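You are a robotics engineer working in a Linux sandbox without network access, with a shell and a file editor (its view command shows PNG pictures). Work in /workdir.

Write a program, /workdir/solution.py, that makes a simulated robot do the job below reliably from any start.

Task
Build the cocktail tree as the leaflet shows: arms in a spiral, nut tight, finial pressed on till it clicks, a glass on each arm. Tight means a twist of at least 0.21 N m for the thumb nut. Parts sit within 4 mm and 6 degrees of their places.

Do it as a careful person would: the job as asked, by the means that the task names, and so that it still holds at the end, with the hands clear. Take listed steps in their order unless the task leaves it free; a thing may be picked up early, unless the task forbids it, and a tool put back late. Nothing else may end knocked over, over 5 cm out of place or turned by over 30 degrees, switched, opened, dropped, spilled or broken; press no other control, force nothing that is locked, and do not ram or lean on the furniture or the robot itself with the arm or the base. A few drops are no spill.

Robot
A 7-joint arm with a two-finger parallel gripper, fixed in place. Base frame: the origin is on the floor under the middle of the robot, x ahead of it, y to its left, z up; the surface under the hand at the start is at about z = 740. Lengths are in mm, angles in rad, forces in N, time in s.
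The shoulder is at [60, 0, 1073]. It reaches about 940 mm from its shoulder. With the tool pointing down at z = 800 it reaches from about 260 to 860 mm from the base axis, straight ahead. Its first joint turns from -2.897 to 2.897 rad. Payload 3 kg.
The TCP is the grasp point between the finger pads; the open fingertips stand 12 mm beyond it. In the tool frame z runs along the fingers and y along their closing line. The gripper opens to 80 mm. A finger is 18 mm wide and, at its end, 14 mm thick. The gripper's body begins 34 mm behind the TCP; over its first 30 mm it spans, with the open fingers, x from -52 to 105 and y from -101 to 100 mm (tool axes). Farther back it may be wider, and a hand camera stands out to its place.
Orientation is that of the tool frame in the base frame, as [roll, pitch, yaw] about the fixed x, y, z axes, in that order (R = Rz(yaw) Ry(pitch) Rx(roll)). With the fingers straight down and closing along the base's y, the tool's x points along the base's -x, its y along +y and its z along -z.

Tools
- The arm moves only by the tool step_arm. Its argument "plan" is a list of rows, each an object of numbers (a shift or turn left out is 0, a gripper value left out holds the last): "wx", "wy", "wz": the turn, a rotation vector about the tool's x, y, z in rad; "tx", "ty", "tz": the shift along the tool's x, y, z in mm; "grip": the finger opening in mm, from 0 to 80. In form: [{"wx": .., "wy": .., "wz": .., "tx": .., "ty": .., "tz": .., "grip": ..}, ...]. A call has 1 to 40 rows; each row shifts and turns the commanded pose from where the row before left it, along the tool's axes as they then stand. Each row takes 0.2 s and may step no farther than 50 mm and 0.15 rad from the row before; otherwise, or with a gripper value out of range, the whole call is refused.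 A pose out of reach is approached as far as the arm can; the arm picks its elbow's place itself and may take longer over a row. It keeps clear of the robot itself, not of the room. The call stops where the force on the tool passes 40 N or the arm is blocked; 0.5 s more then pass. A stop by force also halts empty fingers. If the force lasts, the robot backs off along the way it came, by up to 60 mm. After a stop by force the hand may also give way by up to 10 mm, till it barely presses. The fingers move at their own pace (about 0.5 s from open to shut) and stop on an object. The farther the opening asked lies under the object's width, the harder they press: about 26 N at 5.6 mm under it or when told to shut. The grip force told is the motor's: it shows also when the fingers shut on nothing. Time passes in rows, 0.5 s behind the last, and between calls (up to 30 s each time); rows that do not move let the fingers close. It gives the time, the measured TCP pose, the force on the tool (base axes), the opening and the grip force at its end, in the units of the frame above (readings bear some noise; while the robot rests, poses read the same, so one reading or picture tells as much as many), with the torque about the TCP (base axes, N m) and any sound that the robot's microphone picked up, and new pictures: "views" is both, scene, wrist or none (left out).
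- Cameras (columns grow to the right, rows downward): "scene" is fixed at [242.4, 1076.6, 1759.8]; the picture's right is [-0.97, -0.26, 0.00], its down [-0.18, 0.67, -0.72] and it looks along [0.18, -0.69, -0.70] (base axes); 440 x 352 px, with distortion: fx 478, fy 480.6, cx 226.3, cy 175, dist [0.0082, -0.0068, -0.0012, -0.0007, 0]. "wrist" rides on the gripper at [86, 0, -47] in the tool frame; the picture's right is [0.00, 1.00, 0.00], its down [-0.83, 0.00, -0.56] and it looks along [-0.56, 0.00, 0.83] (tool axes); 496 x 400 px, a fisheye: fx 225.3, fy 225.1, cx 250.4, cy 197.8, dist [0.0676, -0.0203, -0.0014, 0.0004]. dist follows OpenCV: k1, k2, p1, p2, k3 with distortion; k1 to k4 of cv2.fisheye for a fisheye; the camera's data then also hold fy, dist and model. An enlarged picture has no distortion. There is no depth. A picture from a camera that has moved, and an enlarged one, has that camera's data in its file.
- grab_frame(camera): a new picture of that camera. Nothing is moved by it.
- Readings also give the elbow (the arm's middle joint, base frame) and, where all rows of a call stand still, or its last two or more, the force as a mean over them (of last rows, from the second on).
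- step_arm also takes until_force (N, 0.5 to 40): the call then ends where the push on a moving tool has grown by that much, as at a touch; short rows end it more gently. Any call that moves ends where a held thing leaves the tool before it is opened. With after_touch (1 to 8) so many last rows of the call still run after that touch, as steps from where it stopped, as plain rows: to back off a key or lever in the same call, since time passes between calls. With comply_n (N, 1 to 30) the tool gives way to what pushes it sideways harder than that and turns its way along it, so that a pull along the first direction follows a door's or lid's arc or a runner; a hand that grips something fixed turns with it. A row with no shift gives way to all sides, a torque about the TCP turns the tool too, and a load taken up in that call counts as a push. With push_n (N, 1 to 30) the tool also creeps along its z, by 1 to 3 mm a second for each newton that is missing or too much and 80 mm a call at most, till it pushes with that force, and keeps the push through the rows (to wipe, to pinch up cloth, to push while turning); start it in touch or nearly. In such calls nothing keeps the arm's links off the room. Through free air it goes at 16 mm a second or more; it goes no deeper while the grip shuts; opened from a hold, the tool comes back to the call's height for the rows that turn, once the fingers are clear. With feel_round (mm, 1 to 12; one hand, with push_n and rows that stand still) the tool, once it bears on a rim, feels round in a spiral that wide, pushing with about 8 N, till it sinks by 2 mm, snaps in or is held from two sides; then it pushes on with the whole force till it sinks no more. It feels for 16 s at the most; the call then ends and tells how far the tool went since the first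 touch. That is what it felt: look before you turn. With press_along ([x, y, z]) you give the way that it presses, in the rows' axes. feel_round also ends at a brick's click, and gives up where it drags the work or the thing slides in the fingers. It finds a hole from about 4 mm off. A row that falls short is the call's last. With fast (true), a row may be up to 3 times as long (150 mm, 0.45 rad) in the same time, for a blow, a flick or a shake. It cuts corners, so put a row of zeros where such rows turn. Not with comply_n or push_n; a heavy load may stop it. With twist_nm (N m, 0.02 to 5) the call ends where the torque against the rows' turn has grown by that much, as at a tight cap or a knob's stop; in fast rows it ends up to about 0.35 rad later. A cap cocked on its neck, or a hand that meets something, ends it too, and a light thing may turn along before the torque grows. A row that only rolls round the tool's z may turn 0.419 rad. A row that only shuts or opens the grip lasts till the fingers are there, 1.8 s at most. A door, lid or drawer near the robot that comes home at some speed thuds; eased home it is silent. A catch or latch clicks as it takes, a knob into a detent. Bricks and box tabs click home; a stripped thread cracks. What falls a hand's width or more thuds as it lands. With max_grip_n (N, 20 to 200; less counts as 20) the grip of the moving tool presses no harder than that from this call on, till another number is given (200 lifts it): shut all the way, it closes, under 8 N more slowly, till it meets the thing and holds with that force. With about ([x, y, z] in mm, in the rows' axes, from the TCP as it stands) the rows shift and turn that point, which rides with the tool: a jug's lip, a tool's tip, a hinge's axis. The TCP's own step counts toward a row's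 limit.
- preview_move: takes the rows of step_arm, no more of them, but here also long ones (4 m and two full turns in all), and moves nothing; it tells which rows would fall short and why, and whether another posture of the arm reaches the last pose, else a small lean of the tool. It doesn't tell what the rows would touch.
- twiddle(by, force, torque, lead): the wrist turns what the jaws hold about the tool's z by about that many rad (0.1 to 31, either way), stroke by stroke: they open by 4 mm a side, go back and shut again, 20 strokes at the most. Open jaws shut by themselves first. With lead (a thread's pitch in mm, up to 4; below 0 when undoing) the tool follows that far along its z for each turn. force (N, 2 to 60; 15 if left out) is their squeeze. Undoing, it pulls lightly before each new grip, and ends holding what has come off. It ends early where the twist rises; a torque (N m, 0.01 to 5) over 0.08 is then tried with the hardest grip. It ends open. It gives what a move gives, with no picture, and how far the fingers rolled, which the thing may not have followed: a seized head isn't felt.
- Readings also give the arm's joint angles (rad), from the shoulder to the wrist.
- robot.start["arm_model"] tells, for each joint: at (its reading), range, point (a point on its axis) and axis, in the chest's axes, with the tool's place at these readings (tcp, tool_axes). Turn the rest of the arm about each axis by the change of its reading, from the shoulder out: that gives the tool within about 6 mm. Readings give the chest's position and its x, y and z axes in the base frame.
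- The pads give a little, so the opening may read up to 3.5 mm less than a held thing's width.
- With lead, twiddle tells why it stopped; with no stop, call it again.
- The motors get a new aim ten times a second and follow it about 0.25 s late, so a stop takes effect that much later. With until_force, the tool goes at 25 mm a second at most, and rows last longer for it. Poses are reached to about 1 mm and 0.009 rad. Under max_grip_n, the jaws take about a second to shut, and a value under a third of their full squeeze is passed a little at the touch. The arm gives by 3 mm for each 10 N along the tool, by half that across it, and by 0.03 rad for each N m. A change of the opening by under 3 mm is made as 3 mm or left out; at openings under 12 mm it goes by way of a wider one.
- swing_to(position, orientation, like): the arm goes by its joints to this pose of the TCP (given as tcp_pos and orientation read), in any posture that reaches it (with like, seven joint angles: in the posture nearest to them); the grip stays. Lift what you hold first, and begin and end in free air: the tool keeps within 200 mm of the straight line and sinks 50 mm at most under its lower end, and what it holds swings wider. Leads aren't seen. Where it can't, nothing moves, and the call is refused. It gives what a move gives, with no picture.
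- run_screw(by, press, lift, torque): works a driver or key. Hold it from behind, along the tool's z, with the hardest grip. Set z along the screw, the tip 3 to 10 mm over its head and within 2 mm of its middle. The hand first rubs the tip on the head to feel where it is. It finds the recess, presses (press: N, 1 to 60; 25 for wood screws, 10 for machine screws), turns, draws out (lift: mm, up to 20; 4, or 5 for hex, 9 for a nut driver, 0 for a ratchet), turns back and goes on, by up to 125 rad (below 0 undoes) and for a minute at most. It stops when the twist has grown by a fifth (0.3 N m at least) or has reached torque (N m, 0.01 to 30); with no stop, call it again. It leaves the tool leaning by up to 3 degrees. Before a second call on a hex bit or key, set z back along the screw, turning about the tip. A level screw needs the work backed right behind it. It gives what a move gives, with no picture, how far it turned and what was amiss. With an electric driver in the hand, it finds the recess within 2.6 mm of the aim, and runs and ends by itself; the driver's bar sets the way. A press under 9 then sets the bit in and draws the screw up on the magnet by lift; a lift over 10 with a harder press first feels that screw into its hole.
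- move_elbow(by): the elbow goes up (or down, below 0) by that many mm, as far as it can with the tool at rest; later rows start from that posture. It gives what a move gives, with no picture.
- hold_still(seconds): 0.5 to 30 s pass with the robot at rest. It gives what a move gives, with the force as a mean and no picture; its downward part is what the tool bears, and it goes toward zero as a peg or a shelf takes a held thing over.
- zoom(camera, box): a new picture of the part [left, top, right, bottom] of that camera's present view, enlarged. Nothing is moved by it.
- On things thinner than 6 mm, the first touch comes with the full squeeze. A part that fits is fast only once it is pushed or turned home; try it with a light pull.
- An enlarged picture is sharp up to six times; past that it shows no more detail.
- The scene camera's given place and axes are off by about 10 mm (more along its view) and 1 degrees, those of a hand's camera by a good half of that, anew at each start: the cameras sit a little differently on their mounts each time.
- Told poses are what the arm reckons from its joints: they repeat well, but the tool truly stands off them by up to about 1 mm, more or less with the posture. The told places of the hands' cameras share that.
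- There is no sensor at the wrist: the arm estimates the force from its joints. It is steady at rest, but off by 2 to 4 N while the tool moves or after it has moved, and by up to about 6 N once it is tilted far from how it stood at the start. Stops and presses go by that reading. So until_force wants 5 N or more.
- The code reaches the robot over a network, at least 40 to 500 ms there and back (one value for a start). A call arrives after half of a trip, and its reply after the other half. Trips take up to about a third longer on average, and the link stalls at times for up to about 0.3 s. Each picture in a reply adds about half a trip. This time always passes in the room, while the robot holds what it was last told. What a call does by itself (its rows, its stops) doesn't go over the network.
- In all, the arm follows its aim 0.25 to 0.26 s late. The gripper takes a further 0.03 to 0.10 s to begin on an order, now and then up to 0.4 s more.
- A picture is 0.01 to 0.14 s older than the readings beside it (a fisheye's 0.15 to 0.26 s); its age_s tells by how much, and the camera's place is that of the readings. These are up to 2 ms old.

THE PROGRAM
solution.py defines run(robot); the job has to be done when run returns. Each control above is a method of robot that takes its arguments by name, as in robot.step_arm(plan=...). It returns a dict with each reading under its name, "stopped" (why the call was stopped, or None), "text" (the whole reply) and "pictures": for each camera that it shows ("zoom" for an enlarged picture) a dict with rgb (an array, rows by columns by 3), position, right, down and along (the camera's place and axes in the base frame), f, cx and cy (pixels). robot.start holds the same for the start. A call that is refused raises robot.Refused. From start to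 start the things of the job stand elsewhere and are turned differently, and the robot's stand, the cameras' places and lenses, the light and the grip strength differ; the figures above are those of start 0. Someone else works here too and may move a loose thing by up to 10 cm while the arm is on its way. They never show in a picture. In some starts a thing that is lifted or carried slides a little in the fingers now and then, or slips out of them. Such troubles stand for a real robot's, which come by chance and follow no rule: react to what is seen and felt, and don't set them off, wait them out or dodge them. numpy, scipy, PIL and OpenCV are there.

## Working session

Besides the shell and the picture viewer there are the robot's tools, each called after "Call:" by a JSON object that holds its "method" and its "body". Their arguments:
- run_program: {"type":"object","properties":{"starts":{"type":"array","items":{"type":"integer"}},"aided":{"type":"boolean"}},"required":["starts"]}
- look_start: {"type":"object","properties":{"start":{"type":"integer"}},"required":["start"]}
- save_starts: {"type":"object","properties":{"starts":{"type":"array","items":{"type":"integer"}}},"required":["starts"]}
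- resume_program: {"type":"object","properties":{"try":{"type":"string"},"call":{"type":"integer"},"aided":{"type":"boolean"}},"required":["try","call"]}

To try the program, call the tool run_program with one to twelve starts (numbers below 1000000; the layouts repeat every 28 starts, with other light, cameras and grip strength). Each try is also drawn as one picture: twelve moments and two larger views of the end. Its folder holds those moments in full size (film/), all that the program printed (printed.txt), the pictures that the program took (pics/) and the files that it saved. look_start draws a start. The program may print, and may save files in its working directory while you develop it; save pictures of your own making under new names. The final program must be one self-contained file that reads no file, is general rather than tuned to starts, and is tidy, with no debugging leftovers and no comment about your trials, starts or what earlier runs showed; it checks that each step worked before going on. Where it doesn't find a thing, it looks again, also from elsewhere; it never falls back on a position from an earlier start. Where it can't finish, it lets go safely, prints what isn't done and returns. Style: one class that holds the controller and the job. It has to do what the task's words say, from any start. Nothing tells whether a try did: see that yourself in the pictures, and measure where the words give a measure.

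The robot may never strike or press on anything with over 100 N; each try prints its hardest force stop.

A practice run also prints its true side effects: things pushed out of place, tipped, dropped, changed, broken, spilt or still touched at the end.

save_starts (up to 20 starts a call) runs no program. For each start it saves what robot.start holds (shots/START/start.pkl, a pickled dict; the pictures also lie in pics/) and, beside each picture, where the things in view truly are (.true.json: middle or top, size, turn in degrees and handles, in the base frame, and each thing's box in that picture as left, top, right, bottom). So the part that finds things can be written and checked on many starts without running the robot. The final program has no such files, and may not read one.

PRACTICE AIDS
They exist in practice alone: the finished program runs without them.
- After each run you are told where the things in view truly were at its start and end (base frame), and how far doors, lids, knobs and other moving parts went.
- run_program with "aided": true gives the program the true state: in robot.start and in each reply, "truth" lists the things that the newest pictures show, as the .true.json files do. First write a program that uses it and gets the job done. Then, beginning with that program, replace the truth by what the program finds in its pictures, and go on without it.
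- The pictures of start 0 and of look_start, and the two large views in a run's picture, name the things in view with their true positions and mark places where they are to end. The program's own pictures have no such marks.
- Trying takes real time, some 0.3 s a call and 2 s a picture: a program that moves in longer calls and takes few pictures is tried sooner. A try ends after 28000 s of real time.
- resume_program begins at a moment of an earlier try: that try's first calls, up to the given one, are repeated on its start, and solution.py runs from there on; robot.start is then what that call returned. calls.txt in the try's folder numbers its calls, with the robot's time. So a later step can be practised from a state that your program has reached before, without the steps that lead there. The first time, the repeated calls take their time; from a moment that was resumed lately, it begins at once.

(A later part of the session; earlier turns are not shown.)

```bash
cd /workdir; wc -l src/*.py; cat src/a_geom.py src/b_fit.py
```

```text
  173 src/a_geom.py
  293 src/b_fit.py
  175 src/c_map.py
   96 src/d_room.py
  780 src/e_ctl.py
 1517 total
"""Builds the cocktail tree with the hand camera as the only eye.

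Lengths are in mm and angles in rad, in the base frame. A hand pose is a TCP
position, a yaw (the way the hand camera faces) and a tilt (above 0 the
fingers lean that way, below 0 they lean towards the camera).
"""
from itertools import product
from types import SimpleNamespace as Record

import cv2
import numpy as np
from scipy import ndimage
from scipy.optimize import least_squares
from scipy.spatial.transform import Rotation

PI = np.pi
UP = np.array([0.0, 0.0, 1.0])
LEVEL = np.eye(3)
SHOULDER = np.array([60.0, 0.0, 1073.0])
UPPER_ARM, FOREARM, WRIST_BACK, WRIST_ASIDE = 326.6, 392.8, 210.0, 88.0
TABLE = 740.0
LEAFLET_TOP, LEAFLET_LEAN = 275.0, 0.42
CAMERA_PLACE = np.array([85.8, 0.0, -47.05])
CAMERA_AXES = np.array([[0, 1, 0], [-0.82705, 0, -0.56213], [-0.56213, 0, 0.82705]]).T

# The kit. Heights on the tree are given above the table.
FOOT_RADIUS, FOOT_EDGE, COLLAR_TOP = 65.0, 12.0, 30.0
POLE_FLATS, HEX_TOP, STUD_FOOT, STUD_TOP, STUD_RADIUS = 12.0, 166.5, 171.0, 200.0, 4.0
ARM_HEIGHT, ARM_SPAN, BAR_HALF = 12.0, 90.0, 3.8
HUB_RADIUS, HUB_FLATS, CUP_RADIUS, CUP_BORE, CUP_FLOOR = 13.2, 12.5, 22.95, 20.9, 2.5
SPACER_HEIGHT, SPACER_RADIUS, SPACER_BORE = 14.0, 11.9, 7.5
NUT_HEIGHT, NUT_BOSS, NUT_RADIUS, NUT_BORE = 14.0, 4.0, 15.2, 4.3
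BALL_RADIUS, NECK_RADIUS, NECK_TOP, NECK_END, FINIAL_REST = 15.9, 9.5, 14.5, 22.3, 0.3
GLASS_HEIGHT, GLASS_RADIUS, GLASS_BORE, GLASS_BASE = 56.0, 23.5, 20.5, 17.5
GLASS_BAND = ((22.85, 47.0), (23.5, 53.2))
TIERS, THREAD_PITCH, NUT_TORQUE, FINIAL_HOME = 6, 1.25, 0.33, 213.9
BULK = {"arm": (CUP_RADIUS, ARM_HEIGHT), "spacer": (SPACER_RADIUS, SPACER_HEIGHT), "nut": (NUT_RADIUS, NUT_HEIGHT),
        "finial": (24.0, 40.0), "glass": (GLASS_RADIUS, GLASS_HEIGHT)}
STEPS = ([(kind, tier) for tier in range(TIERS) for kind in ("arm", "spacer")][:-1]
         + [("nut", TIERS - 1), ("finial", TIERS - 1)] + [("glass", tier) for tier in range(TIERS)])

# How parts are held: the jaws' opening, the part's width, the TCP's height above the table,
# the yaws from the part's own direction and the tilts at which it is taken for the tree,
# and the range of tilts at which the hand can set it on the tree.
ALL_ROUND = np.arange(24) * PI / 12
GRIPS = {
    "arm": Record(opening=30, width=7.5, height=15.0, yaws=[PI], tilts=(0.175, 0.26), leans=(0.08, 0.55)),
    "spacer": Record(opening=45, width=23.0, height=13.5, yaws=ALL_ROUND,
                     tilts=(0.0, 0.15, -0.15, 0.3, -0.3, -0.45), leans=(-0.6, 0.55)),
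    "nut": Record(opening=50, width=29.0, height=17.0, yaws=ALL_ROUND[1::2],
                  tilts=(0.0, 0.15, -0.15, 0.3, -0.3), leans=(-0.4, 0.4)),
    "finial": Record(opening=54, width=31.0, height=BALL_RADIUS, yaws=[PI], tilts=(-0.6, -0.45, -0.75), leans=(0.2, 1.0)),
    "glass": Record(opening=68, width=45.5, height=46.0, yaws=ALL_ROUND, tilts=(0.3, 0.45, 0.2), leans=(0.0, 0.7))}
SPARE_TILTS = (0.0, 0.15, -0.15, 0.3, -0.3, -0.5, -0.65, -0.8)
ARM_GRIP, ATTEMPTS = 56.0, 8
FOLDED, STRETCHED, LEAST_CLEARANCE = 287.0, 706.0, 6.0

# Seeing: the least score of a spotted part, the least share of a found outline, and the
# places (along, across, facing) about the foot from which the table is looked over.
LEAST_SCORE, WOOD_WARMTH = 0.35, 0.29
LEAST_SHARE = {"arm": 0.55, "spacer": 0.5, "nut": 0.55, "finial": 0.6, "glass": 0.56}
LOOKOUTS = ((-40, 130, 1.57), (-40, -130, -1.57), (60, 400, 1.57), (60, -400, -1.57), (230, 330, 0.6),
            (200, -330, -0.6), (-150, 330, 0.0), (-150, -330, 0.0), (-130, 0, 0.0), (100, 0, 3.0))


# ---------------------------------------------------------------- geometry

def heading(angle):
    """The level unit vector at an angle, or an array of them."""
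    return np.stack([np.cos(angle), np.sin(angle), np.zeros_like(angle, float)], axis=-1)


def bearing(vector):
    return np.arctan2(vector[1], vector[0])


def unit(vector):
    return vector / np.linalg.norm(vector)


def wrap(angle, period=2 * PI):
    return (angle + period / 2) % period - period / 2


def at_height(point, z):
    return np.array([point[0], point[1], z], float)


def apart(a, b):
    """The level distance between points."""
    return np.linalg.norm(np.asarray(a)[..., :2] - np.asarray(b)[..., :2], axis=-1)


def turn(rotvec):
    return Rotation.from_rotvec(rotvec).as_matrix()


def workable(yaw, position):
    """The same yaw, within the turn that the wrist can make at a position."""
    middle = bearing(position - SHOULDER) + PI / 4
    return middle + wrap(yaw - middle)


def hand_axes(yaw, tilt):
    return turn(yaw * UP) @ turn([0, -tilt, 0]) @ np.diag([-1.0, 1.0, -1.0])


def read_axes(reply):
    return Rotation.from_euler("xyz", reply["orientation"]).as_matrix()


# ------------------------------------------------------------------ camera

def picture_axes(picture):
    return Rotation.from_matrix(np.column_stack([picture[k] for k in ("right", "down", "along")])).as_matrix()


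def fisheye_radius(angle, k):
    square = angle * angle
    return angle * (1 + square * (k[0] + square * (k[1] + square * (k[2] + square * k[3]))))


def project(view, points):
    """The pixels at which base-frame points show."""
    local = (points - view.eye) @ view.axes
    if view.dist is None:
        scale = 1 / np.maximum(local[..., 2], 1e-3)
    else:
        off = np.maximum(np.hypot(local[..., 0], local[..., 1]), 1e-9)
        scale = fisheye_radius(np.minimum(np.arctan2(off, local[..., 2]), 1.5), view.dist) / off
    return local[..., :2] * scale[..., None] * view.focus + view.centre


def sample(image, pixels):
    """Image values at an array of pixels; NaN outside of the picture."""
    flat = pixels.reshape(-1, 2).astype(np.float32)
    count = len(flat)
    flat = np.concatenate([flat, np.zeros((-count % 1024, 2), np.float32)]).reshape(-1, 1024, 2)
    values = cv2.remap(image, flat, None, cv2.INTER_LINEAR, borderMode=cv2.BORDER_CONSTANT, borderValue=[np.nan] * 4)
    return values.reshape(-1, *image.shape[2:])[:count].reshape(pixels.shape[:-1] + image.shape[2:])


def behind_hand(view, points, slack=3.0):
    """Which points the fingers or the hand's body hide from the camera."""
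    eye = (view.eye - view.tcp) @ view.tool
    ray = (points - view.eye) @ view.tool
    ray = np.where(np.abs(ray) < 1e-6, 1e-6, ray)
    half = view.gap / 2
    boxes = [([-22, -101, -100], [22, 101, -34])]
    for side in (-1, 1):
        for inner, outer, back, tip in ((0, 14, -8, 12), (10, 27, -34, -8)):
            across = sorted((side * (half + inner), side * (half + outer)))
            boxes.append(([-9, across[0], back], [9, across[1], tip]))
    hidden = np.zeros(points.shape[:-1], bool)
    for low, high in boxes:
        a, b = (np.array(low) - slack - eye) / ray, (np.array(high) + slack - eye) / ray
        enter, leave = np.minimum(a, b).max(-1), np.maximum(a, b).min(-1)
        hidden |= (enter < leave) & (enter > 0) & (enter < 1)
    return hidden


def tints(rgb):
    """Redness and blueness against green, and brightness, all logarithmic."""
    level = np.log(rgb + 6.0)
    return np.stack([level[..., 0] - level[..., 1], level[..., 2] - level[..., 1], level[..., 1]], axis=-1)


def table_tint(rgb):
    tint = tints(cv2.blur(rgb.astype(np.float32), (5, 5))).reshape(-1, 3)
    greenness = -np.maximum(tint[:, 0], tint[:, 1])
    return np.median(tint[greenness > 0.6 * np.percentile(greenness, 97)], axis=0)


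# ---------------------------------------------------------------- outlines
# An outline gives the edges of a part that an eye sees, as rows of a point and
# the edge's direction there. All is in the part's frame: z up from its foot.

def ring(radius, z, x=0.0, count=48):
    angle = np.arange(count) * 2 * PI / count
    return np.hstack([radius * heading(angle) + [x, 0, z], heading(angle + PI / 2)])


def line(a, b, count):
    a, b = np.array(a, float), np.array(b, float)
    points = a + (b - a) * ((np.arange(count) + 0.5) / count)[:, None]
    return np.hstack([points, np.tile((b - a) / np.linalg.norm(b - a), (count, 1))])


def polygon(radius, z, sides, first, count):
    corners = radius * heading(first + np.arange(sides + 1) * 2 * PI / sides) + z * UP
    return np.vstack([line(a, b, count) for a, b in zip(corners, corners[1:])])


def facing(edges, eye):
    """For the points of a ring or polygon, whether the wall there faces the eye."""
    return np.sum(np.cross(edges[:, 3:], UP) * (eye - edges[:, :3]), axis=1) > 0


def flanks(profile, eye, count, x=0.0):
    """The two side silhouettes of a turned shape, given as (radius, z) pairs."""
    eye = eye - [x, 0, 0]
    edges = [np.zeros((0, 6))]
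    for (r0, z0), (r1, z1) in zip(profile, profile[1:]):
        cosine = (r0 + (r1 - r0) / (z1 - z0) * (eye[2] - z0)) / max(np.hypot(eye[0], eye[1]), 1e-6)
        if abs(cosine) < 0.95:
            for side in (-1, 1):
                out = heading(bearing(eye) + side * np.arccos(cosine))
                edges.append(line(r0 * out + [x, 0, z0], r1 * out + [x, 0, z1], count))
    return np.vstack(edges)


def drum(radius, height, eye, x=0.0, count=40):
    """The outer edges, a little rounded, of an upright cylinder that is seen from above."""
    bottom = ring(radius, 0.25, x, count)
    return np.vstack([ring(radius, height - 0.25, x, count), bottom[facing(bottom, eye)],
                      flanks([(radius, 0), (radius, height)], eye, 4, x)])


def foot_outline(eye):
    rim = ring(FOOT_RADIUS, FOOT_EDGE, count=90)
    return rim[~facing(rim, eye)]


def stud_outline(eye, bare=22.0):
    shoulder = ring(STUD_RADIUS, STUD_TOP - 2.5, count=24)
    steep = eye[2] - STUD_TOP > 2.5 * np.hypot(eye[0], eye[1])
    return np.vstack([ring(STUD_RADIUS - 1, STUD_TOP, count=20), shoulder[~facing(shoulder, eye) & steep],
                      flanks([(STUD_RADIUS, STUD_TOP - bare), (STUD_RADIUS, STUD_TOP - 2.5)], eye, 12)])


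def pole_outline(eye):
    """The stud and, about it, the top of the pole's hexagon."""
    edges = polygon(POLE_FLATS / np.sqrt(3), HEX_TOP, 6, PI / 6, 8)
    stud = np.linspace(STUD_FOOT, STUD_TOP - 2.5, 15)[:, None, None] * UP
    sight = eye - edges[:, :3]
    crossing = edges[:, :3] + sight * ((stud[..., 2] - HEX_TOP) / sight[:, 2])[..., None]
    return np.vstack([stud_outline(eye), edges[(apart(crossing, stud) > STUD_RADIUS + 0.15).all(0)]])


def arm_outline(eye):
    ends = np.vstack([drum(HUB_RADIUS, ARM_HEIGHT, eye, count=28), drum(CUP_RADIUS, ARM_HEIGHT, eye, ARM_SPAN, 52)])
    at_bar = (np.abs(ends[:, 1]) < BAR_HALF + 1) & (ends[:, 0] > 0) & (ends[:, 0] < ARM_SPAN)
    bar = [(-BAR_HALF, ARM_HEIGHT), (BAR_HALF, ARM_HEIGHT)] + [(np.sign(eye[1]) * BAR_HALF, 0)] * int(abs(eye[1]) > 20)
    return np.vstack([ends[~at_bar], ring(CUP_BORE, ARM_HEIGHT - 0.25, ARM_SPAN, 36),
                      polygon(HUB_FLATS / np.sqrt(3), ARM_HEIGHT, 6, PI / 6, 4),
                      *[line((HUB_RADIUS + 1, y, z), (ARM_SPAN - CUP_RADIUS - 1, y, z), 10) for y, z in bar]])


def cup_outline(eye):
    return np.vstack([drum(CUP_RADIUS, ARM_HEIGHT, eye), ring(CUP_BORE, ARM_HEIGHT - 0.25)])


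def spacer_outline(eye):
    return np.vstack([drum(SPACER_RADIUS, SPACER_HEIGHT, eye), ring(SPACER_BORE, SPACER_HEIGHT - 0.3, count=20)])


def nut_outline(eye):
    top, bottom = (polygon(NUT_RADIUS, z, 12, 0.0, 4) for z in (NUT_HEIGHT, NUT_BOSS))
    return np.vstack([top, bottom[facing(bottom, eye)], ring(NUT_BORE, NUT_HEIGHT, count=20)])


def glass_outline(eye):
    base, lip = ring(GLASS_BASE, 1.0, count=30), ring(GLASS_BORE, GLASS_HEIGHT)
    near = facing(ring(*GLASS_BAND[0]), eye)
    far = ~near & ~facing(ring(GLASS_BASE, GLASS_BAND[0][1]), eye)
    return np.vstack([ring(GLASS_RADIUS, GLASS_HEIGHT), lip[near], base[facing(base, eye)],
                      *[ring(*edge)[near | far] for edge in GLASS_BAND],
                      flanks([(GLASS_BASE, 0), (GLASS_RADIUS, GLASS_HEIGHT)], eye, 10)])


def ball_outline(eye):
    near = BALL_RADIUS / np.linalg.norm(eye)
    across = np.linalg.svd(eye[None])[2][1:]
    circle = ring(BALL_RADIUS * np.sqrt(1 - near ** 2), 0)
    return np.hstack([circle[:, :2] @ across + eye * near ** 2, circle[:, 3:5] @ across])


def finial_outline(eye):
    """The finial's frame has its origin in the ball's middle, and the neck below it."""
    ball = ball_outline(eye)
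    end = ring(NECK_RADIUS, -NECK_END, count=32)
    neck = np.vstack([end[facing(end, eye) | (eye[2] < -NECK_END)],
                      flanks([(NECK_RADIUS, -NECK_END), (NECK_RADIUS, -NECK_TOP)], eye, 7)])
    sight = neck[:, :3] - eye
    length = np.linalg.norm(sight, axis=1)
    hidden = (np.linalg.norm(np.cross(sight, eye), axis=1) < (BALL_RADIUS + 0.3) * length) & (length > np.linalg.norm(eye))
    return np.vstack([ball[ball[:, 2] > 2 - NECK_TOP], neck[~hidden]])


OUTLINES = {"arm": arm_outline, "spacer": spacer_outline, "nut": nut_outline,
            "finial": finial_outline, "glass": glass_outline}


# ------------------------------------------------------------ edge fitting

def posed(origin, axes, change):
    """A pose shifted along and turned about its own axes by six numbers, or by rows of six."""
    change = np.asarray(change, float)
    return origin + change[..., :3] @ axes.T, axes @ turn(change[..., 3:])


def mounted(view, mount):
    """The view with the camera off its told place by the six numbers of mount."""
    eye, axes = posed(*view.told, mount)
    return Record(**{**vars(view), "eye": eye, "axes": axes})


def seen_edges(view, outline, origin, axes):
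    edges = outline((view.eye - origin) @ axes)
    return edges[~behind_hand(view, origin + edges[:, :3] @ axes.T, 0.0)]


def edge_pixels(view, edges, origin, axes):
    """Pixels and normals in the picture of edges at a pose, or at a stack of poses."""
    axes = np.swapaxes(axes, -1, -2)
    points = origin[..., None, :] + edges[:, :3] @ axes
    pixels = project(view, points)
    along = project(view, points + 0.1 * edges[:, 3:] @ axes) - pixels
    along /= np.linalg.norm(along, axis=-1, keepdims=True) + 1e-9
    return pixels, along[..., ::-1] * [1, -1]


def pixels_per_mm(view, point):
    return np.linalg.norm(np.diff(project(view, np.array([point, point + view.axes[:, 0]])), axis=0))


def edge_scores(view, edges, origins, axes, blur):
    """How well the edges lie on contrast at each of many poses, from 0 to 1."""
    sigma = max(1.0, blur * pixels_per_mm(view, origins[0] + axes[0] @ edges[:, :3].mean(0)))
    tone = cv2.GaussianBlur(view.tone, (0, 0), sigma)
    pixels, normals = edge_pixels(view, edges, origins, axes)
    steps = [sample(cv2.Sobel(tone, cv2.CV_32F, *order) * (sigma / 3), pixels) for order in ((1, 0), (0, 1))]
    across = np.linalg.norm(steps[0] * normals[..., :1] + steps[1] * normals[..., 1:], axis=-1)
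    along = np.linalg.norm(steps[0] * normals[..., 1:] - steps[1] * normals[..., :1], axis=-1)
    return np.nan_to_num((across - along).clip(0) / (across + 0.8)).mean(-1)


def nearest_contrast(view, pixels, normals, reach):
    """Along each normal, the offset in pixels and the strength of the likeliest edge."""
    steps = np.arange(-np.ceil(reach) - 2, np.ceil(reach) + 3)
    tone = sample(view.tone, pixels[:, None] + steps[:, None] * normals[:, None])
    slope = np.nan_to_num(np.linalg.norm(tone[:, 2:] - tone[:, :-2], axis=-1))
    left, middle, right = slope[:, :-2], slope[:, 1:-1], slope[:, 2:]
    merit = np.sqrt(middle) * ((middle >= left) & (middle > right)) * np.exp(-0.5 * (steps[2:-2] / reach) ** 2)
    rows, best = np.arange(len(pixels)), merit.argmax(1)
    left, middle, right = left[rows, best], middle[rows, best], right[rows, best]
    shift = 0.5 * (right - left) / np.maximum(2 * middle - left - right, 1e-6)
    return steps[2:-2][best] + shift.clip(-0.5, 0.5), middle * (merit[rows, best] > 0)


def fit_edges(scene, start, spread, reaches):
    """Fits numbers so that outlines lie on edges in pictures.

    scene(numbers) lists (view, outline, origin, axes). The numbers are expected within
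    spread of 0, and edges are sought within each of the reaches in turn. Gives the
    numbers and, for each item of the scene, the share of its outline that was found.
    """
    numbers, spread = np.array(start, float), np.array(spread, float)
    for reach in reaches:
        items = scene(numbers)
        nudged = [scene(numbers + 1e-3 * row) for row in np.diag(spread)]
        slopes, misses, weights, scales = [], [], [], []
        for i, (view, outline, origin, axes) in enumerate(items):
            edges = seen_edges(view, outline, origin, axes)
            if len(edges) < 4:
                return numbers, np.zeros(len(items))
            scale = pixels_per_mm(view, origin + axes @ edges[:, :3].mean(0))
            pixels, normals = edge_pixels(view, edges, origin, axes)
            offset, strength = nearest_contrast(view, pixels, normals, max(reach * scale, 2.0))
            moved = [project(n[i][0], n[i][2] + edges[:, :3] @ n[i][3].T) - pixels for n in nudged]
            slopes.append(np.column_stack([np.sum(m * normals, axis=1) for m in moved]) * 1e3 / scale)
            misses.append(offset / scale)
            weights.append(strength ** 2 / (strength ** 2 + 0.09))
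            scales.append(np.full(len(edges), max(reach / 3, 0.6 / scale)))
        bounds = np.cumsum([len(m) for m in misses])[:-1]
        slopes, misses, weights, scales = map(np.concatenate, (slopes, misses, weights, scales))
        step = np.zeros(len(numbers))
        for width in (3, 2, 1, 1):
            weight = weights / (1 + ((misses - slopes @ step) / (width * scales)) ** 2) / (3 * scales) ** 2
            normal = slopes.T @ (slopes * weight[:, None]) + np.eye(len(numbers))
            step = np.linalg.solve(normal, slopes.T @ (weight * misses) - numbers / spread)
        numbers = numbers + step * spread
    found = weights * (np.abs(misses - slopes @ step) < 2 * scales)
    return numbers, np.array([part.mean() for part in np.split(found, bounds)])


def locate(views, outline, origin, axes, ranges, step=1.0, lever=25.0):
    """Finds a part near a pose: a grid search, then a fit.

    ranges tells how far the part may be shifted along and turned about its own axes; those
    below a step are only fitted. Gives its origin, its axes and the share of edges found.
    """
    ranges = np.array(ranges, float)
    counts = np.floor(ranges / np.repeat([step, step / lever], 3)).astype(int)
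    grid = np.stack(np.meshgrid(*[np.linspace(-r, r, 2 * n + 1) if n else [0.0]
                                  for r, n in zip(ranges, counts)], indexing="ij"), axis=-1).reshape(-1, 6)
    scores = np.zeros(len(grid))
    for view in views:
        edges = seen_edges(view, outline, origin, axes)
        if len(edges) < 4:
            return Record(origin=origin, axes=axes, share=0.0)
        scores += edge_scores(view, edges, *posed(origin, axes, grid), 0.5 * step)
    fits = []
    for _ in range(3):
        start = grid[scores.argmax()]
        change, shares = fit_edges(lambda c: [(v, outline, *posed(origin, axes, c)) for v in views], start,
                                   np.maximum(ranges, 1e-5), [1.2 * step, 0.8 * step, 0.6, 0.45, 0.45])
        fits.append((shares.mean(), change))
        scores[np.abs((grid - start) * np.repeat([1, lever], 3)).max(1) < 1.6 * step] = -1
        if scores.max() <= 0:
            break
    share, change = max(fits, key=lambda fit: fit[0])
    origin, axes = posed(origin, axes, change)
    return Record(origin=origin, axes=axes, share=share)


def lying_finial(angle):
    """The axes of a finial that lies with its neck towards an angle."""
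    return turn(angle * UP) @ turn([0, FINIAL_REST - PI / 2, 0])


def frame_of(part):
    """The origin and axes of a part's outline."""
    if part.kind == "finial":
        return part.place + BALL_RADIUS * UP, lying_finial(part.angle)
    return part.place, turn(part.angle * UP)


def locate_part(view, part):
    """Fits the outline of a loose part near its known place; gives its place, angle and share."""
    origin, axes = frame_of(part)
    if part.kind == "finial":
        ball = locate([view], ball_outline, origin, LEVEL, [12, 12, 0.5, 0, 0, 0], 1.5)
        fit = max((locate([view], finial_outline, ball.origin, lying_finial(angle), [0.3, 0.9, 0.9, 0.3, 0.04, 0], lever=18)
                   for angle in ALL_ROUND[::2]), key=lambda fit: fit.share)
        return at_height(fit.origin, TABLE), bearing(-fit.axes[:, 2]), fit.share
    spin, lever = {"arm": (0.12, 60), "nut": (0.27, 15)}.get(part.kind, (0, 25))
    fit = locate([view], OUTLINES[part.kind], origin, axes, [10, 10, 0.5, 0, 0, spin], 1.6, lever)
    return at_height(fit.origin, TABLE), bearing(fit.axes[:, 0]), fit.share


def fit_mount(views, foot):
    """The camera's offset on its mount and the foot's place, from pictures of the bare foot.

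    Also gives how many of the pictures agree with both.
    """
    sightings = []
    for view in views:
        rim = locate([view], foot_outline, foot, LEVEL, [28, 28, 16, 0, 0, 0], 4.0)
        if rim.share > 0.5:
            stud = locate([view], stud_outline, rim.origin, LEVEL, [5, 5, 3, 0, 0, 0])
            points = np.array([rim.origin + FOOT_EDGE * UP, stud.origin + STUD_TOP * UP])
            sightings.append((view, (points - view.eye) @ view.axes))

    def misses(numbers):
        place, rows = at_height(numbers[6:], TABLE), []
        for view, (rim, stud) in sightings:
            eye, axes = posed(*view.told, numbers[:6])
            to_stud = np.cross(axes @ stud, place + STUD_TOP * UP - eye) / np.linalg.norm(stud)
            rows.append(np.r_[eye + axes @ rim - place - FOOT_EDGE * UP, 1.5 * to_stud] / 0.7)
        return np.reshape(rows, (-1, 6))

    spread = np.repeat([10.0, 0.01], 3)
    numbers = least_squares(lambda n: np.r_[misses(n).ravel(), n[:6] / spread], np.r_[np.zeros(6), foot[:2]],
                            loss="soft_l1", x_scale=np.r_[spread, 10, 10]).x
    return numbers[:6], at_height(numbers[6:], TABLE), int(np.sum(np.abs(misses(numbers)).max(1, initial=0) < 3))
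```

```bash
cd /workdir; cat src/c_map.py src/d_room.py
```

```text
# ------------------------------------------------------- the table from above

def plan_view(view, tint, z, cell=2.0, steepest=1.0):
    """Lays a picture onto the level plane at z; tints are told against the table's."""
    extent = (view.eye[2] - z) * np.tan(steepest)
    ticks = np.arange(-extent, extent, cell)
    points = np.stack(np.broadcast_arrays(view.eye[0] + ticks[:, None], view.eye[1] + ticks, z), axis=-1)
    pixels = project(view, points)
    colour = tints(sample(view.rgb, pixels)) - tint
    seen = (np.isfinite(colour[..., 0]) & ~behind_hand(view, points) & (apart(points, view.eye) < extent)
            & (np.linalg.norm(pixels - view.centre, axis=-1) < 1.08 * view.focus[0]))
    red, blue, light = np.where(seen[..., None], colour, 0).transpose(2, 0, 1).astype(np.float32)
    green = seen & (np.abs(red) < 0.12) & (np.abs(blue) < 0.13) & (light > -1.3)
    smooth = [cv2.blur(a.astype(np.float32), (int(70 / cell),) * 2) for a in (light * green, green)]
    light = light - (smooth[0] + 0.01 * np.sum(light * green) / (1 + green.sum())) / (smooth[1] + 0.01)
    return Record(points=points, cell=cell, seen=seen, red=red, blue=blue, light=light, green=green,
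                  bare=green & (light > -0.4))


def ring_mean(plan, layer, inner, outer):
    """The mean of a layer over the seen cells of a ring about each cell."""
    ticks = np.arange(-int(outer / plan.cell), int(outer / plan.cell) + 1) * plan.cell
    radius = np.hypot(ticks[:, None], ticks)
    kernel = ((radius >= inner) & (radius <= outer)).astype(np.float32)
    kernel /= kernel.sum()
    total, seen = (cv2.filter2D(a.astype(np.float32), -1, kernel, borderType=cv2.BORDER_CONSTANT)
                   for a in (layer * plan.seen, plan.seen))
    return total / np.maximum(seen, 0.7)


def layer_at(plan, layer, points):
    cells = np.round((points - plan.points[0, 0])[..., :2] / plan.cell).astype(int).clip(0, len(layer) - 1)
    return layer[cells[..., 0], cells[..., 1]]


def all_round(plan, layer, inner, outer, place):
    """The mean of a layer over the worse half of the twelve sectors of a ring."""
    spokes = heading(np.arange(48) * PI / 24)[:, None] * np.linspace(inner, outer, 5)[:, None]
    return np.sort(layer_at(plan, layer, place + spokes).reshape(12, -1).mean(1))[:6].mean()


def spot_rings(plan, rings, spacing):
    """Places, with a score from 0 to 1, where each (layer, inner, outer) ring is filled."""
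    score = np.prod([ring_mean(plan, *band) for band in rings], axis=0)
    score = cv2.GaussianBlur(score, (0, 0), 1.0)
    tops = np.argwhere((score > 0.25) & (score == ndimage.maximum_filter(score, int(spacing / plan.cell))))
    places = [plan.points[i, j] for i, j in tops]
    found = [(at_height(p, TABLE), np.prod([all_round(plan, *band, p) for band in rings])) for p in places]
    return sorted(found, key=lambda item: -item[1])


def spot_foot(view, tint):
    """Where a dark disc as large as the tree's foot shows on the table, or None."""
    plan = plan_view(view, tint, TABLE + FOOT_EDGE, 3.0, 1.05)
    dark = (plan.light < -0.15) & (plan.red > 0.1) & (plan.red < 0.6) & (plan.blue > 0.08)
    found = spot_rings(plan, [(dark, 0, 40), (dark, 45, 60), (plan.green, 72, 85)], 100)
    return found[0][0] if found and found[0][1] > 0.05 else None


def spot_arms(plan):
    """The hubs, angles and scores of the arms that lie in a plan view."""
    brass = plan.seen & (plan.red > 0.12) & ((plan.red - plan.blue > 0.2) | (plan.light > 0.2))
    other = plan.seen & ~brass
    angles = np.radians(np.arange(0, 360, 2.0))
    shapes = [(brass, line((30, 0, 0), (72, 0, 0), 12)), (brass, ring(10.5, 0, count=12)),
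              (other, np.vstack([line((22, y, 0), (56, y, 0), 8) for y in (-17, 17)])),
              (other, ring(25, 0, count=12)[2:-1])]
    found = []
    for cup, score in spot_rings(plan, [(brass, 0, 19), (other, 34, 40)], 40):
        for layer, shape in shapes:
            points = cup + (shape[:, :3] - [ARM_SPAN, 0, 0]) @ turn(-angles[:, None] * UP)
            score = score * layer_at(plan, layer, points).mean(1)
        score = ndimage.gaussian_filter1d(score, 1.0, mode="wrap")
        angle = angles[score.argmax()]
        found.append((cup - ARM_SPAN * heading(angle), score.max(), angle))
    return found


def columns_of(part):
    """Upright cylinders that hold a part, as rows of x, y, radius and top."""
    if part.kind != "arm":
        radius, height = BULK[part.kind]
        return np.array([[*part.place[:2], radius, part.place[2] + height]])
    steps = ((0, HUB_RADIUS), (20, 6), (30, 6), (40, 6), (50, 6), (60, 6), (ARM_SPAN, CUP_RADIUS))
    return np.array([[*(part.place + along * heading(part.angle))[:2], radius, part.place[2] + ARM_HEIGHT]
                     for along, radius in steps])


def screened(eye, point, columns, slack):
    """Whether one of the columns holds a point or stands between it and the eye."""
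    sight = point + np.linspace(0, 1, 120)[:, None, None] * (eye - point)
    return bool(np.any((apart(sight, columns) < columns[:, 2] + slack) & (sight[..., 2] < columns[:, 3] + slack)))


def overlap(a, b):
    a, b = columns_of(a), columns_of(b)
    return bool(np.any(apart(a[:, None], b) < 0.85 * (a[:, None, 2] + b[:, 2])))


def spot_parts(view, tint, tree, known):
    """The known loose parts, brought up to date by a wide picture; tree holds the tree's columns."""
    low = plan_view(view, tint, TABLE + 8)
    high = plan_view(view, tint, TABLE + GLASS_HEIGHT - 4)
    grey = (low.red > 0.1) & (low.red < 0.55) & (low.blue > 0.06) & (low.light > -0.6)
    orange = (low.red > 0.45) & (low.red + 0.45 * low.blue > 0.32)
    marked = (high.light < -0.17) | (high.red > 0.15)
    candidates = {
        "arm": spot_arms(low),
        "finial": spot_rings(low, [(orange, 0, 8), (orange, 8, 13), (orange, 0, 13), (low.green, 30, 37)], 40),
        "glass": spot_rings(high, [(marked, 19, 22.5), (~marked, 0, 12), (high.green, 30, 38)], 40),
        "nut": spot_rings(low, [(grey, 6, 12), (low.green, 23, 29)], 26),
        "spacer": spot_rings(low, [(low.light < -0.4, 3, 10), (low.green & (low.light > -0.5), 22, 28)], 20)}
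    fresh, columns = [], tree
    for kind, found in candidates.items():
        for place, score, *angle in found:
            part = Record(kind=kind, place=place, angle=sum(angle), score=score, slant=apart(place, view.eye), exact=False)
            if score > LEAST_SCORE and not screened(view.eye, place + (BULK[kind][1] - 5) * UP, columns, 6.0):
                fresh.append(part)
                columns = np.vstack([columns, columns_of(part)])

    parts = list(fresh)
    for old in known:
        plan, radii = (high, [17, 21, 25]) if old.kind == "glass" else (low, [5, 8, 11])
        rims = old.place + heading(ALL_ROUND)[:, None] * np.array(radii)[:, None]
        gone = layer_at(plan, plan.green & (plan.light > -0.17), rims).mean() > 0.9
        twin = next((new for new in fresh if new.kind == old.kind and overlap(new, old)), None)
        if twin is None:
            parts += [] if gone else [old]
        elif (apart(columns_of(twin)[-1], columns_of(old)[-1]) < 10
              and old.score - old.slant / 800 > twin.score - twin.slant / 800):
            vars(twin).update(vars(old))
    kept = []
    for part in sorted(parts, key=lambda p: -p.score - 0.3 * (p.kind in ("arm", "finial"))):
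        if not any(overlap(part, other) for other in kept):
            kept.append(part)
    return kept


def chart_room(views, tint, foot):
    """The table's frame and edges, the walls beside it and the leaflet on it.

    The frame has its origin at the foot, its x away from the robot and its y to the left.
    """
    plans = [plan_view(view, tint, TABLE, 4.0, 1.08) for view in views]
    for plan in plans:
        labels, _ = ndimage.label(ndimage.binary_opening(plan.green, iterations=3))
        plan.green = labels == np.bincount(labels[labels > 0], minlength=2)[1:].argmax() + 1
    top = np.vstack([plan.points[plan.green][:, :2] for plan in plans]).astype(np.float32)
    ahead = bearing(foot - SHOULDER)
    axes = turn((ahead + wrap(np.radians(cv2.minAreaRect(top)[2]) - ahead, PI / 2)) * UP)
    places, green, warmth = (np.concatenate(layers) for layers in zip(*[
        ((p.points[p.seen] - foot) @ axes, p.green[p.seen], (p.red - p.blue)[p.seen]) for p in plans]))
    low, high = np.percentile(places[green, :2], [0.1, 99.9], axis=0)

    walls = []
    for axis, side in ((0, 1), (1, 1), (1, -1)):
        edge = high[axis] if side > 0 else -low[axis]
        along = places[:, 1 - axis]
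        beyond = (np.abs(side * places[:, axis] - edge - 90) < 50) & (along > low[1 - axis]) & (along < high[1 - axis])
        if beyond.sum() < 200 or np.median(warmth[beyond]) < WOOD_WARMTH:
            walls.append((side * LEVEL[axis], edge))

    cell = 6.0
    cells = np.round((places[green, :2] - low) / cell).astype(int)
    covered = np.ones(np.round((high - low) / cell).astype(int) + 1, bool)
    covered[tuple(cells[((cells >= 0) & (cells < covered.shape)).all(1)].T)] = False
    covered[:int((FOOT_RADIUS + 30 - low[0]) / cell)] = False
    labels, _ = ndimage.label(ndimage.binary_opening(covered, np.ones((12, 25))))
    behind = labels[:, int((-150 - low[1]) / cell):int((150 - low[1]) / cell)]
    leaflet = None
    if behind.any():
        spread = np.argwhere(labels == np.bincount(behind[behind > 0]).argmax()) * cell + low
        front = spread[spread[:, 0] < spread[:, 0].min() + 60]
        leaflet = (front[:, 0].min() - cell, front[:, 1].min() - cell, front[:, 1].max() + cell)
    return Record(origin=foot, axes=axes, low=low, high=high, walls=walls, leaflet=leaflet)


# --------------------------------------------------------------- clearance
# A body is a cloud of balls in the tool frame, as rows of x, y, z and radius.

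def block(low, high, pitch=14.0):
    ticks = [np.linspace(a, b, int(np.ceil(abs(b - a) / pitch)) + 1) for a, b in zip(low, high)]
    points = np.stack(np.meshgrid(*ticks), axis=-1).reshape(-1, 3)
    on_edge = np.sum((points == low) | (points == high), axis=1) >= 2
    points = points[on_edge | (points[:, 2] == high[2])]
    return np.column_stack([points, np.zeros(len(points))])


HAND = np.vstack([block((-22, -101, -70), (22, 101, -34)), block((-32, -101, -105), (32, 101, -75), 30),
                  block((-52, -17, -85), (-28, 17, -48)), block((65, -18, -65), (105, 18, -34)),
                  [[35, 0, -55, 10], [50, 0, -52, 10], [0, 0, -130, 46], [0, 0, -165, 46], [0, 0, -215, 50],
                   [0, 0, -250, 48], [-44, -44, -133, 30]]])
# Along the forearm from the wrist, to its left, and radius.
FOREARM_BALLS = np.array([[0, -15, 52], [0, 40, 52], [0, 88, 52], [60, 75, 42], [120, 60, 42], [190, 10, 55], [270, 0, 60]])


def fingers(opening):
    half = opening / 2
    return np.array([[x, side * (half + out), z, 0] for x in (-9, 0, 9) for side in (-1, 1)
                     for out, z in ((0, 12), (14, 12), (16, -4), (27, -20))])


def forearm(position, axes, swivel):
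    """Balls round the wrist and forearm with the elbow swung aside by an angle, and the wrist's span."""
    tool = axes[:, 2]
    flange = position - WRIST_BACK * tool
    elbow = SHOULDER + 300 * UP
    for _ in range(3):
        inward = unit(elbow - flange - tool * (tool @ (elbow - flange)))
        wrist = flange + WRIST_ASIDE * inward
        span = np.linalg.norm(wrist - SHOULDER)
        out, left = (wrist - SHOULDER) / span, heading(bearing(wrist - SHOULDER) + PI / 2)
        cosine = np.clip((span ** 2 + UPPER_ARM ** 2 - FOREARM ** 2) / (2 * span * UPPER_ARM), -1, 1)
        raised = np.cos(swivel) * np.cross(out, left) + np.sin(swivel) * left
        elbow = SHOULDER + UPPER_ARM * (cosine * out + np.sqrt(1 - cosine ** 2) * raised)
    frame = np.array([unit(elbow - wrist), np.cross(tool, inward)])
    return np.column_stack([wrist + FOREARM_BALLS[:, :2] @ frame, FOREARM_BALLS[:, 2]]), span


def placed(balls, position, axes):
    return np.column_stack([position + balls[:, :3] @ axes.T, balls[:, 3]])


def room_gaps(room, balls):
    """How far each ball is from the walls and the leaflet."""
    local = (balls[:, :3] - room.origin) @ room.axes
    gaps = np.full(len(balls), 1000.0)
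    for normal, edge in room.walls:
        gaps = np.minimum(gaps, edge - local @ normal)
    if room.leaflet is not None:
        front, right, left = room.leaflet
        gaps = np.minimum(gaps, np.max([(front - local[:, 0]) * np.cos(LEAFLET_LEAN) + local[:, 2] * np.sin(LEAFLET_LEAN),
                                        right - local[:, 1], local[:, 1] - left, local[:, 2] - LEAFLET_TOP], axis=0))
    return gaps - balls[:, 3]


def column_gaps(columns, balls):
    """How far each ball is from the nearest of the columns."""
    aside = apart(balls[:, None], columns) - columns[:, 2]
    above = balls[:, None, 2] - columns[:, 3]
    gaps = np.where((aside > 0) & (above > 0), np.hypot(aside, above), np.maximum(aside, above))
    return gaps.min(1) - balls[:, 3]


def clear_lift(columns, balls, margin=22.0):
    """How far the balls must rise to pass over the columns, and over a glass anywhere."""
    near = apart(balls[:, None], columns) < columns[:, 2] + balls[:, None, 3] + margin
    tops = np.where(near, columns[:, 3], 0).max(1).clip(TABLE + GLASS_HEIGHT)
    return np.max(tops + margin + balls[:, 3] - balls[:, 2])


def fingertip_height(tilt):
    """The TCP's height above a surface that the fingertips just clear."""
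    return 1.5 + 12 * np.cos(tilt) + 9 * abs(np.sin(tilt))


def grip_place(part, yaw, tilt):
    """Where the TCP goes to take a part from the table."""
    height = max(GRIPS[part.kind].height, fingertip_height(tilt))
    if part.kind == "arm":
        return part.place + ARM_GRIP * heading(part.angle) + height * UP
    above = max(0.0, height - BULK[part.kind][1] + 5)
    return part.place - above * np.tan(tilt) * heading(yaw) + height * UP


def hook_place(arm, yaw, tilt):
    """Where the TCP goes for the shut fingertips to stand in an arm's cup."""
    cup = arm.place + ARM_SPAN * heading(arm.angle)
    return cup - 12 * np.sin(tilt) * heading(yaw) + (3.5 + fingertip_height(tilt)) * UP
```

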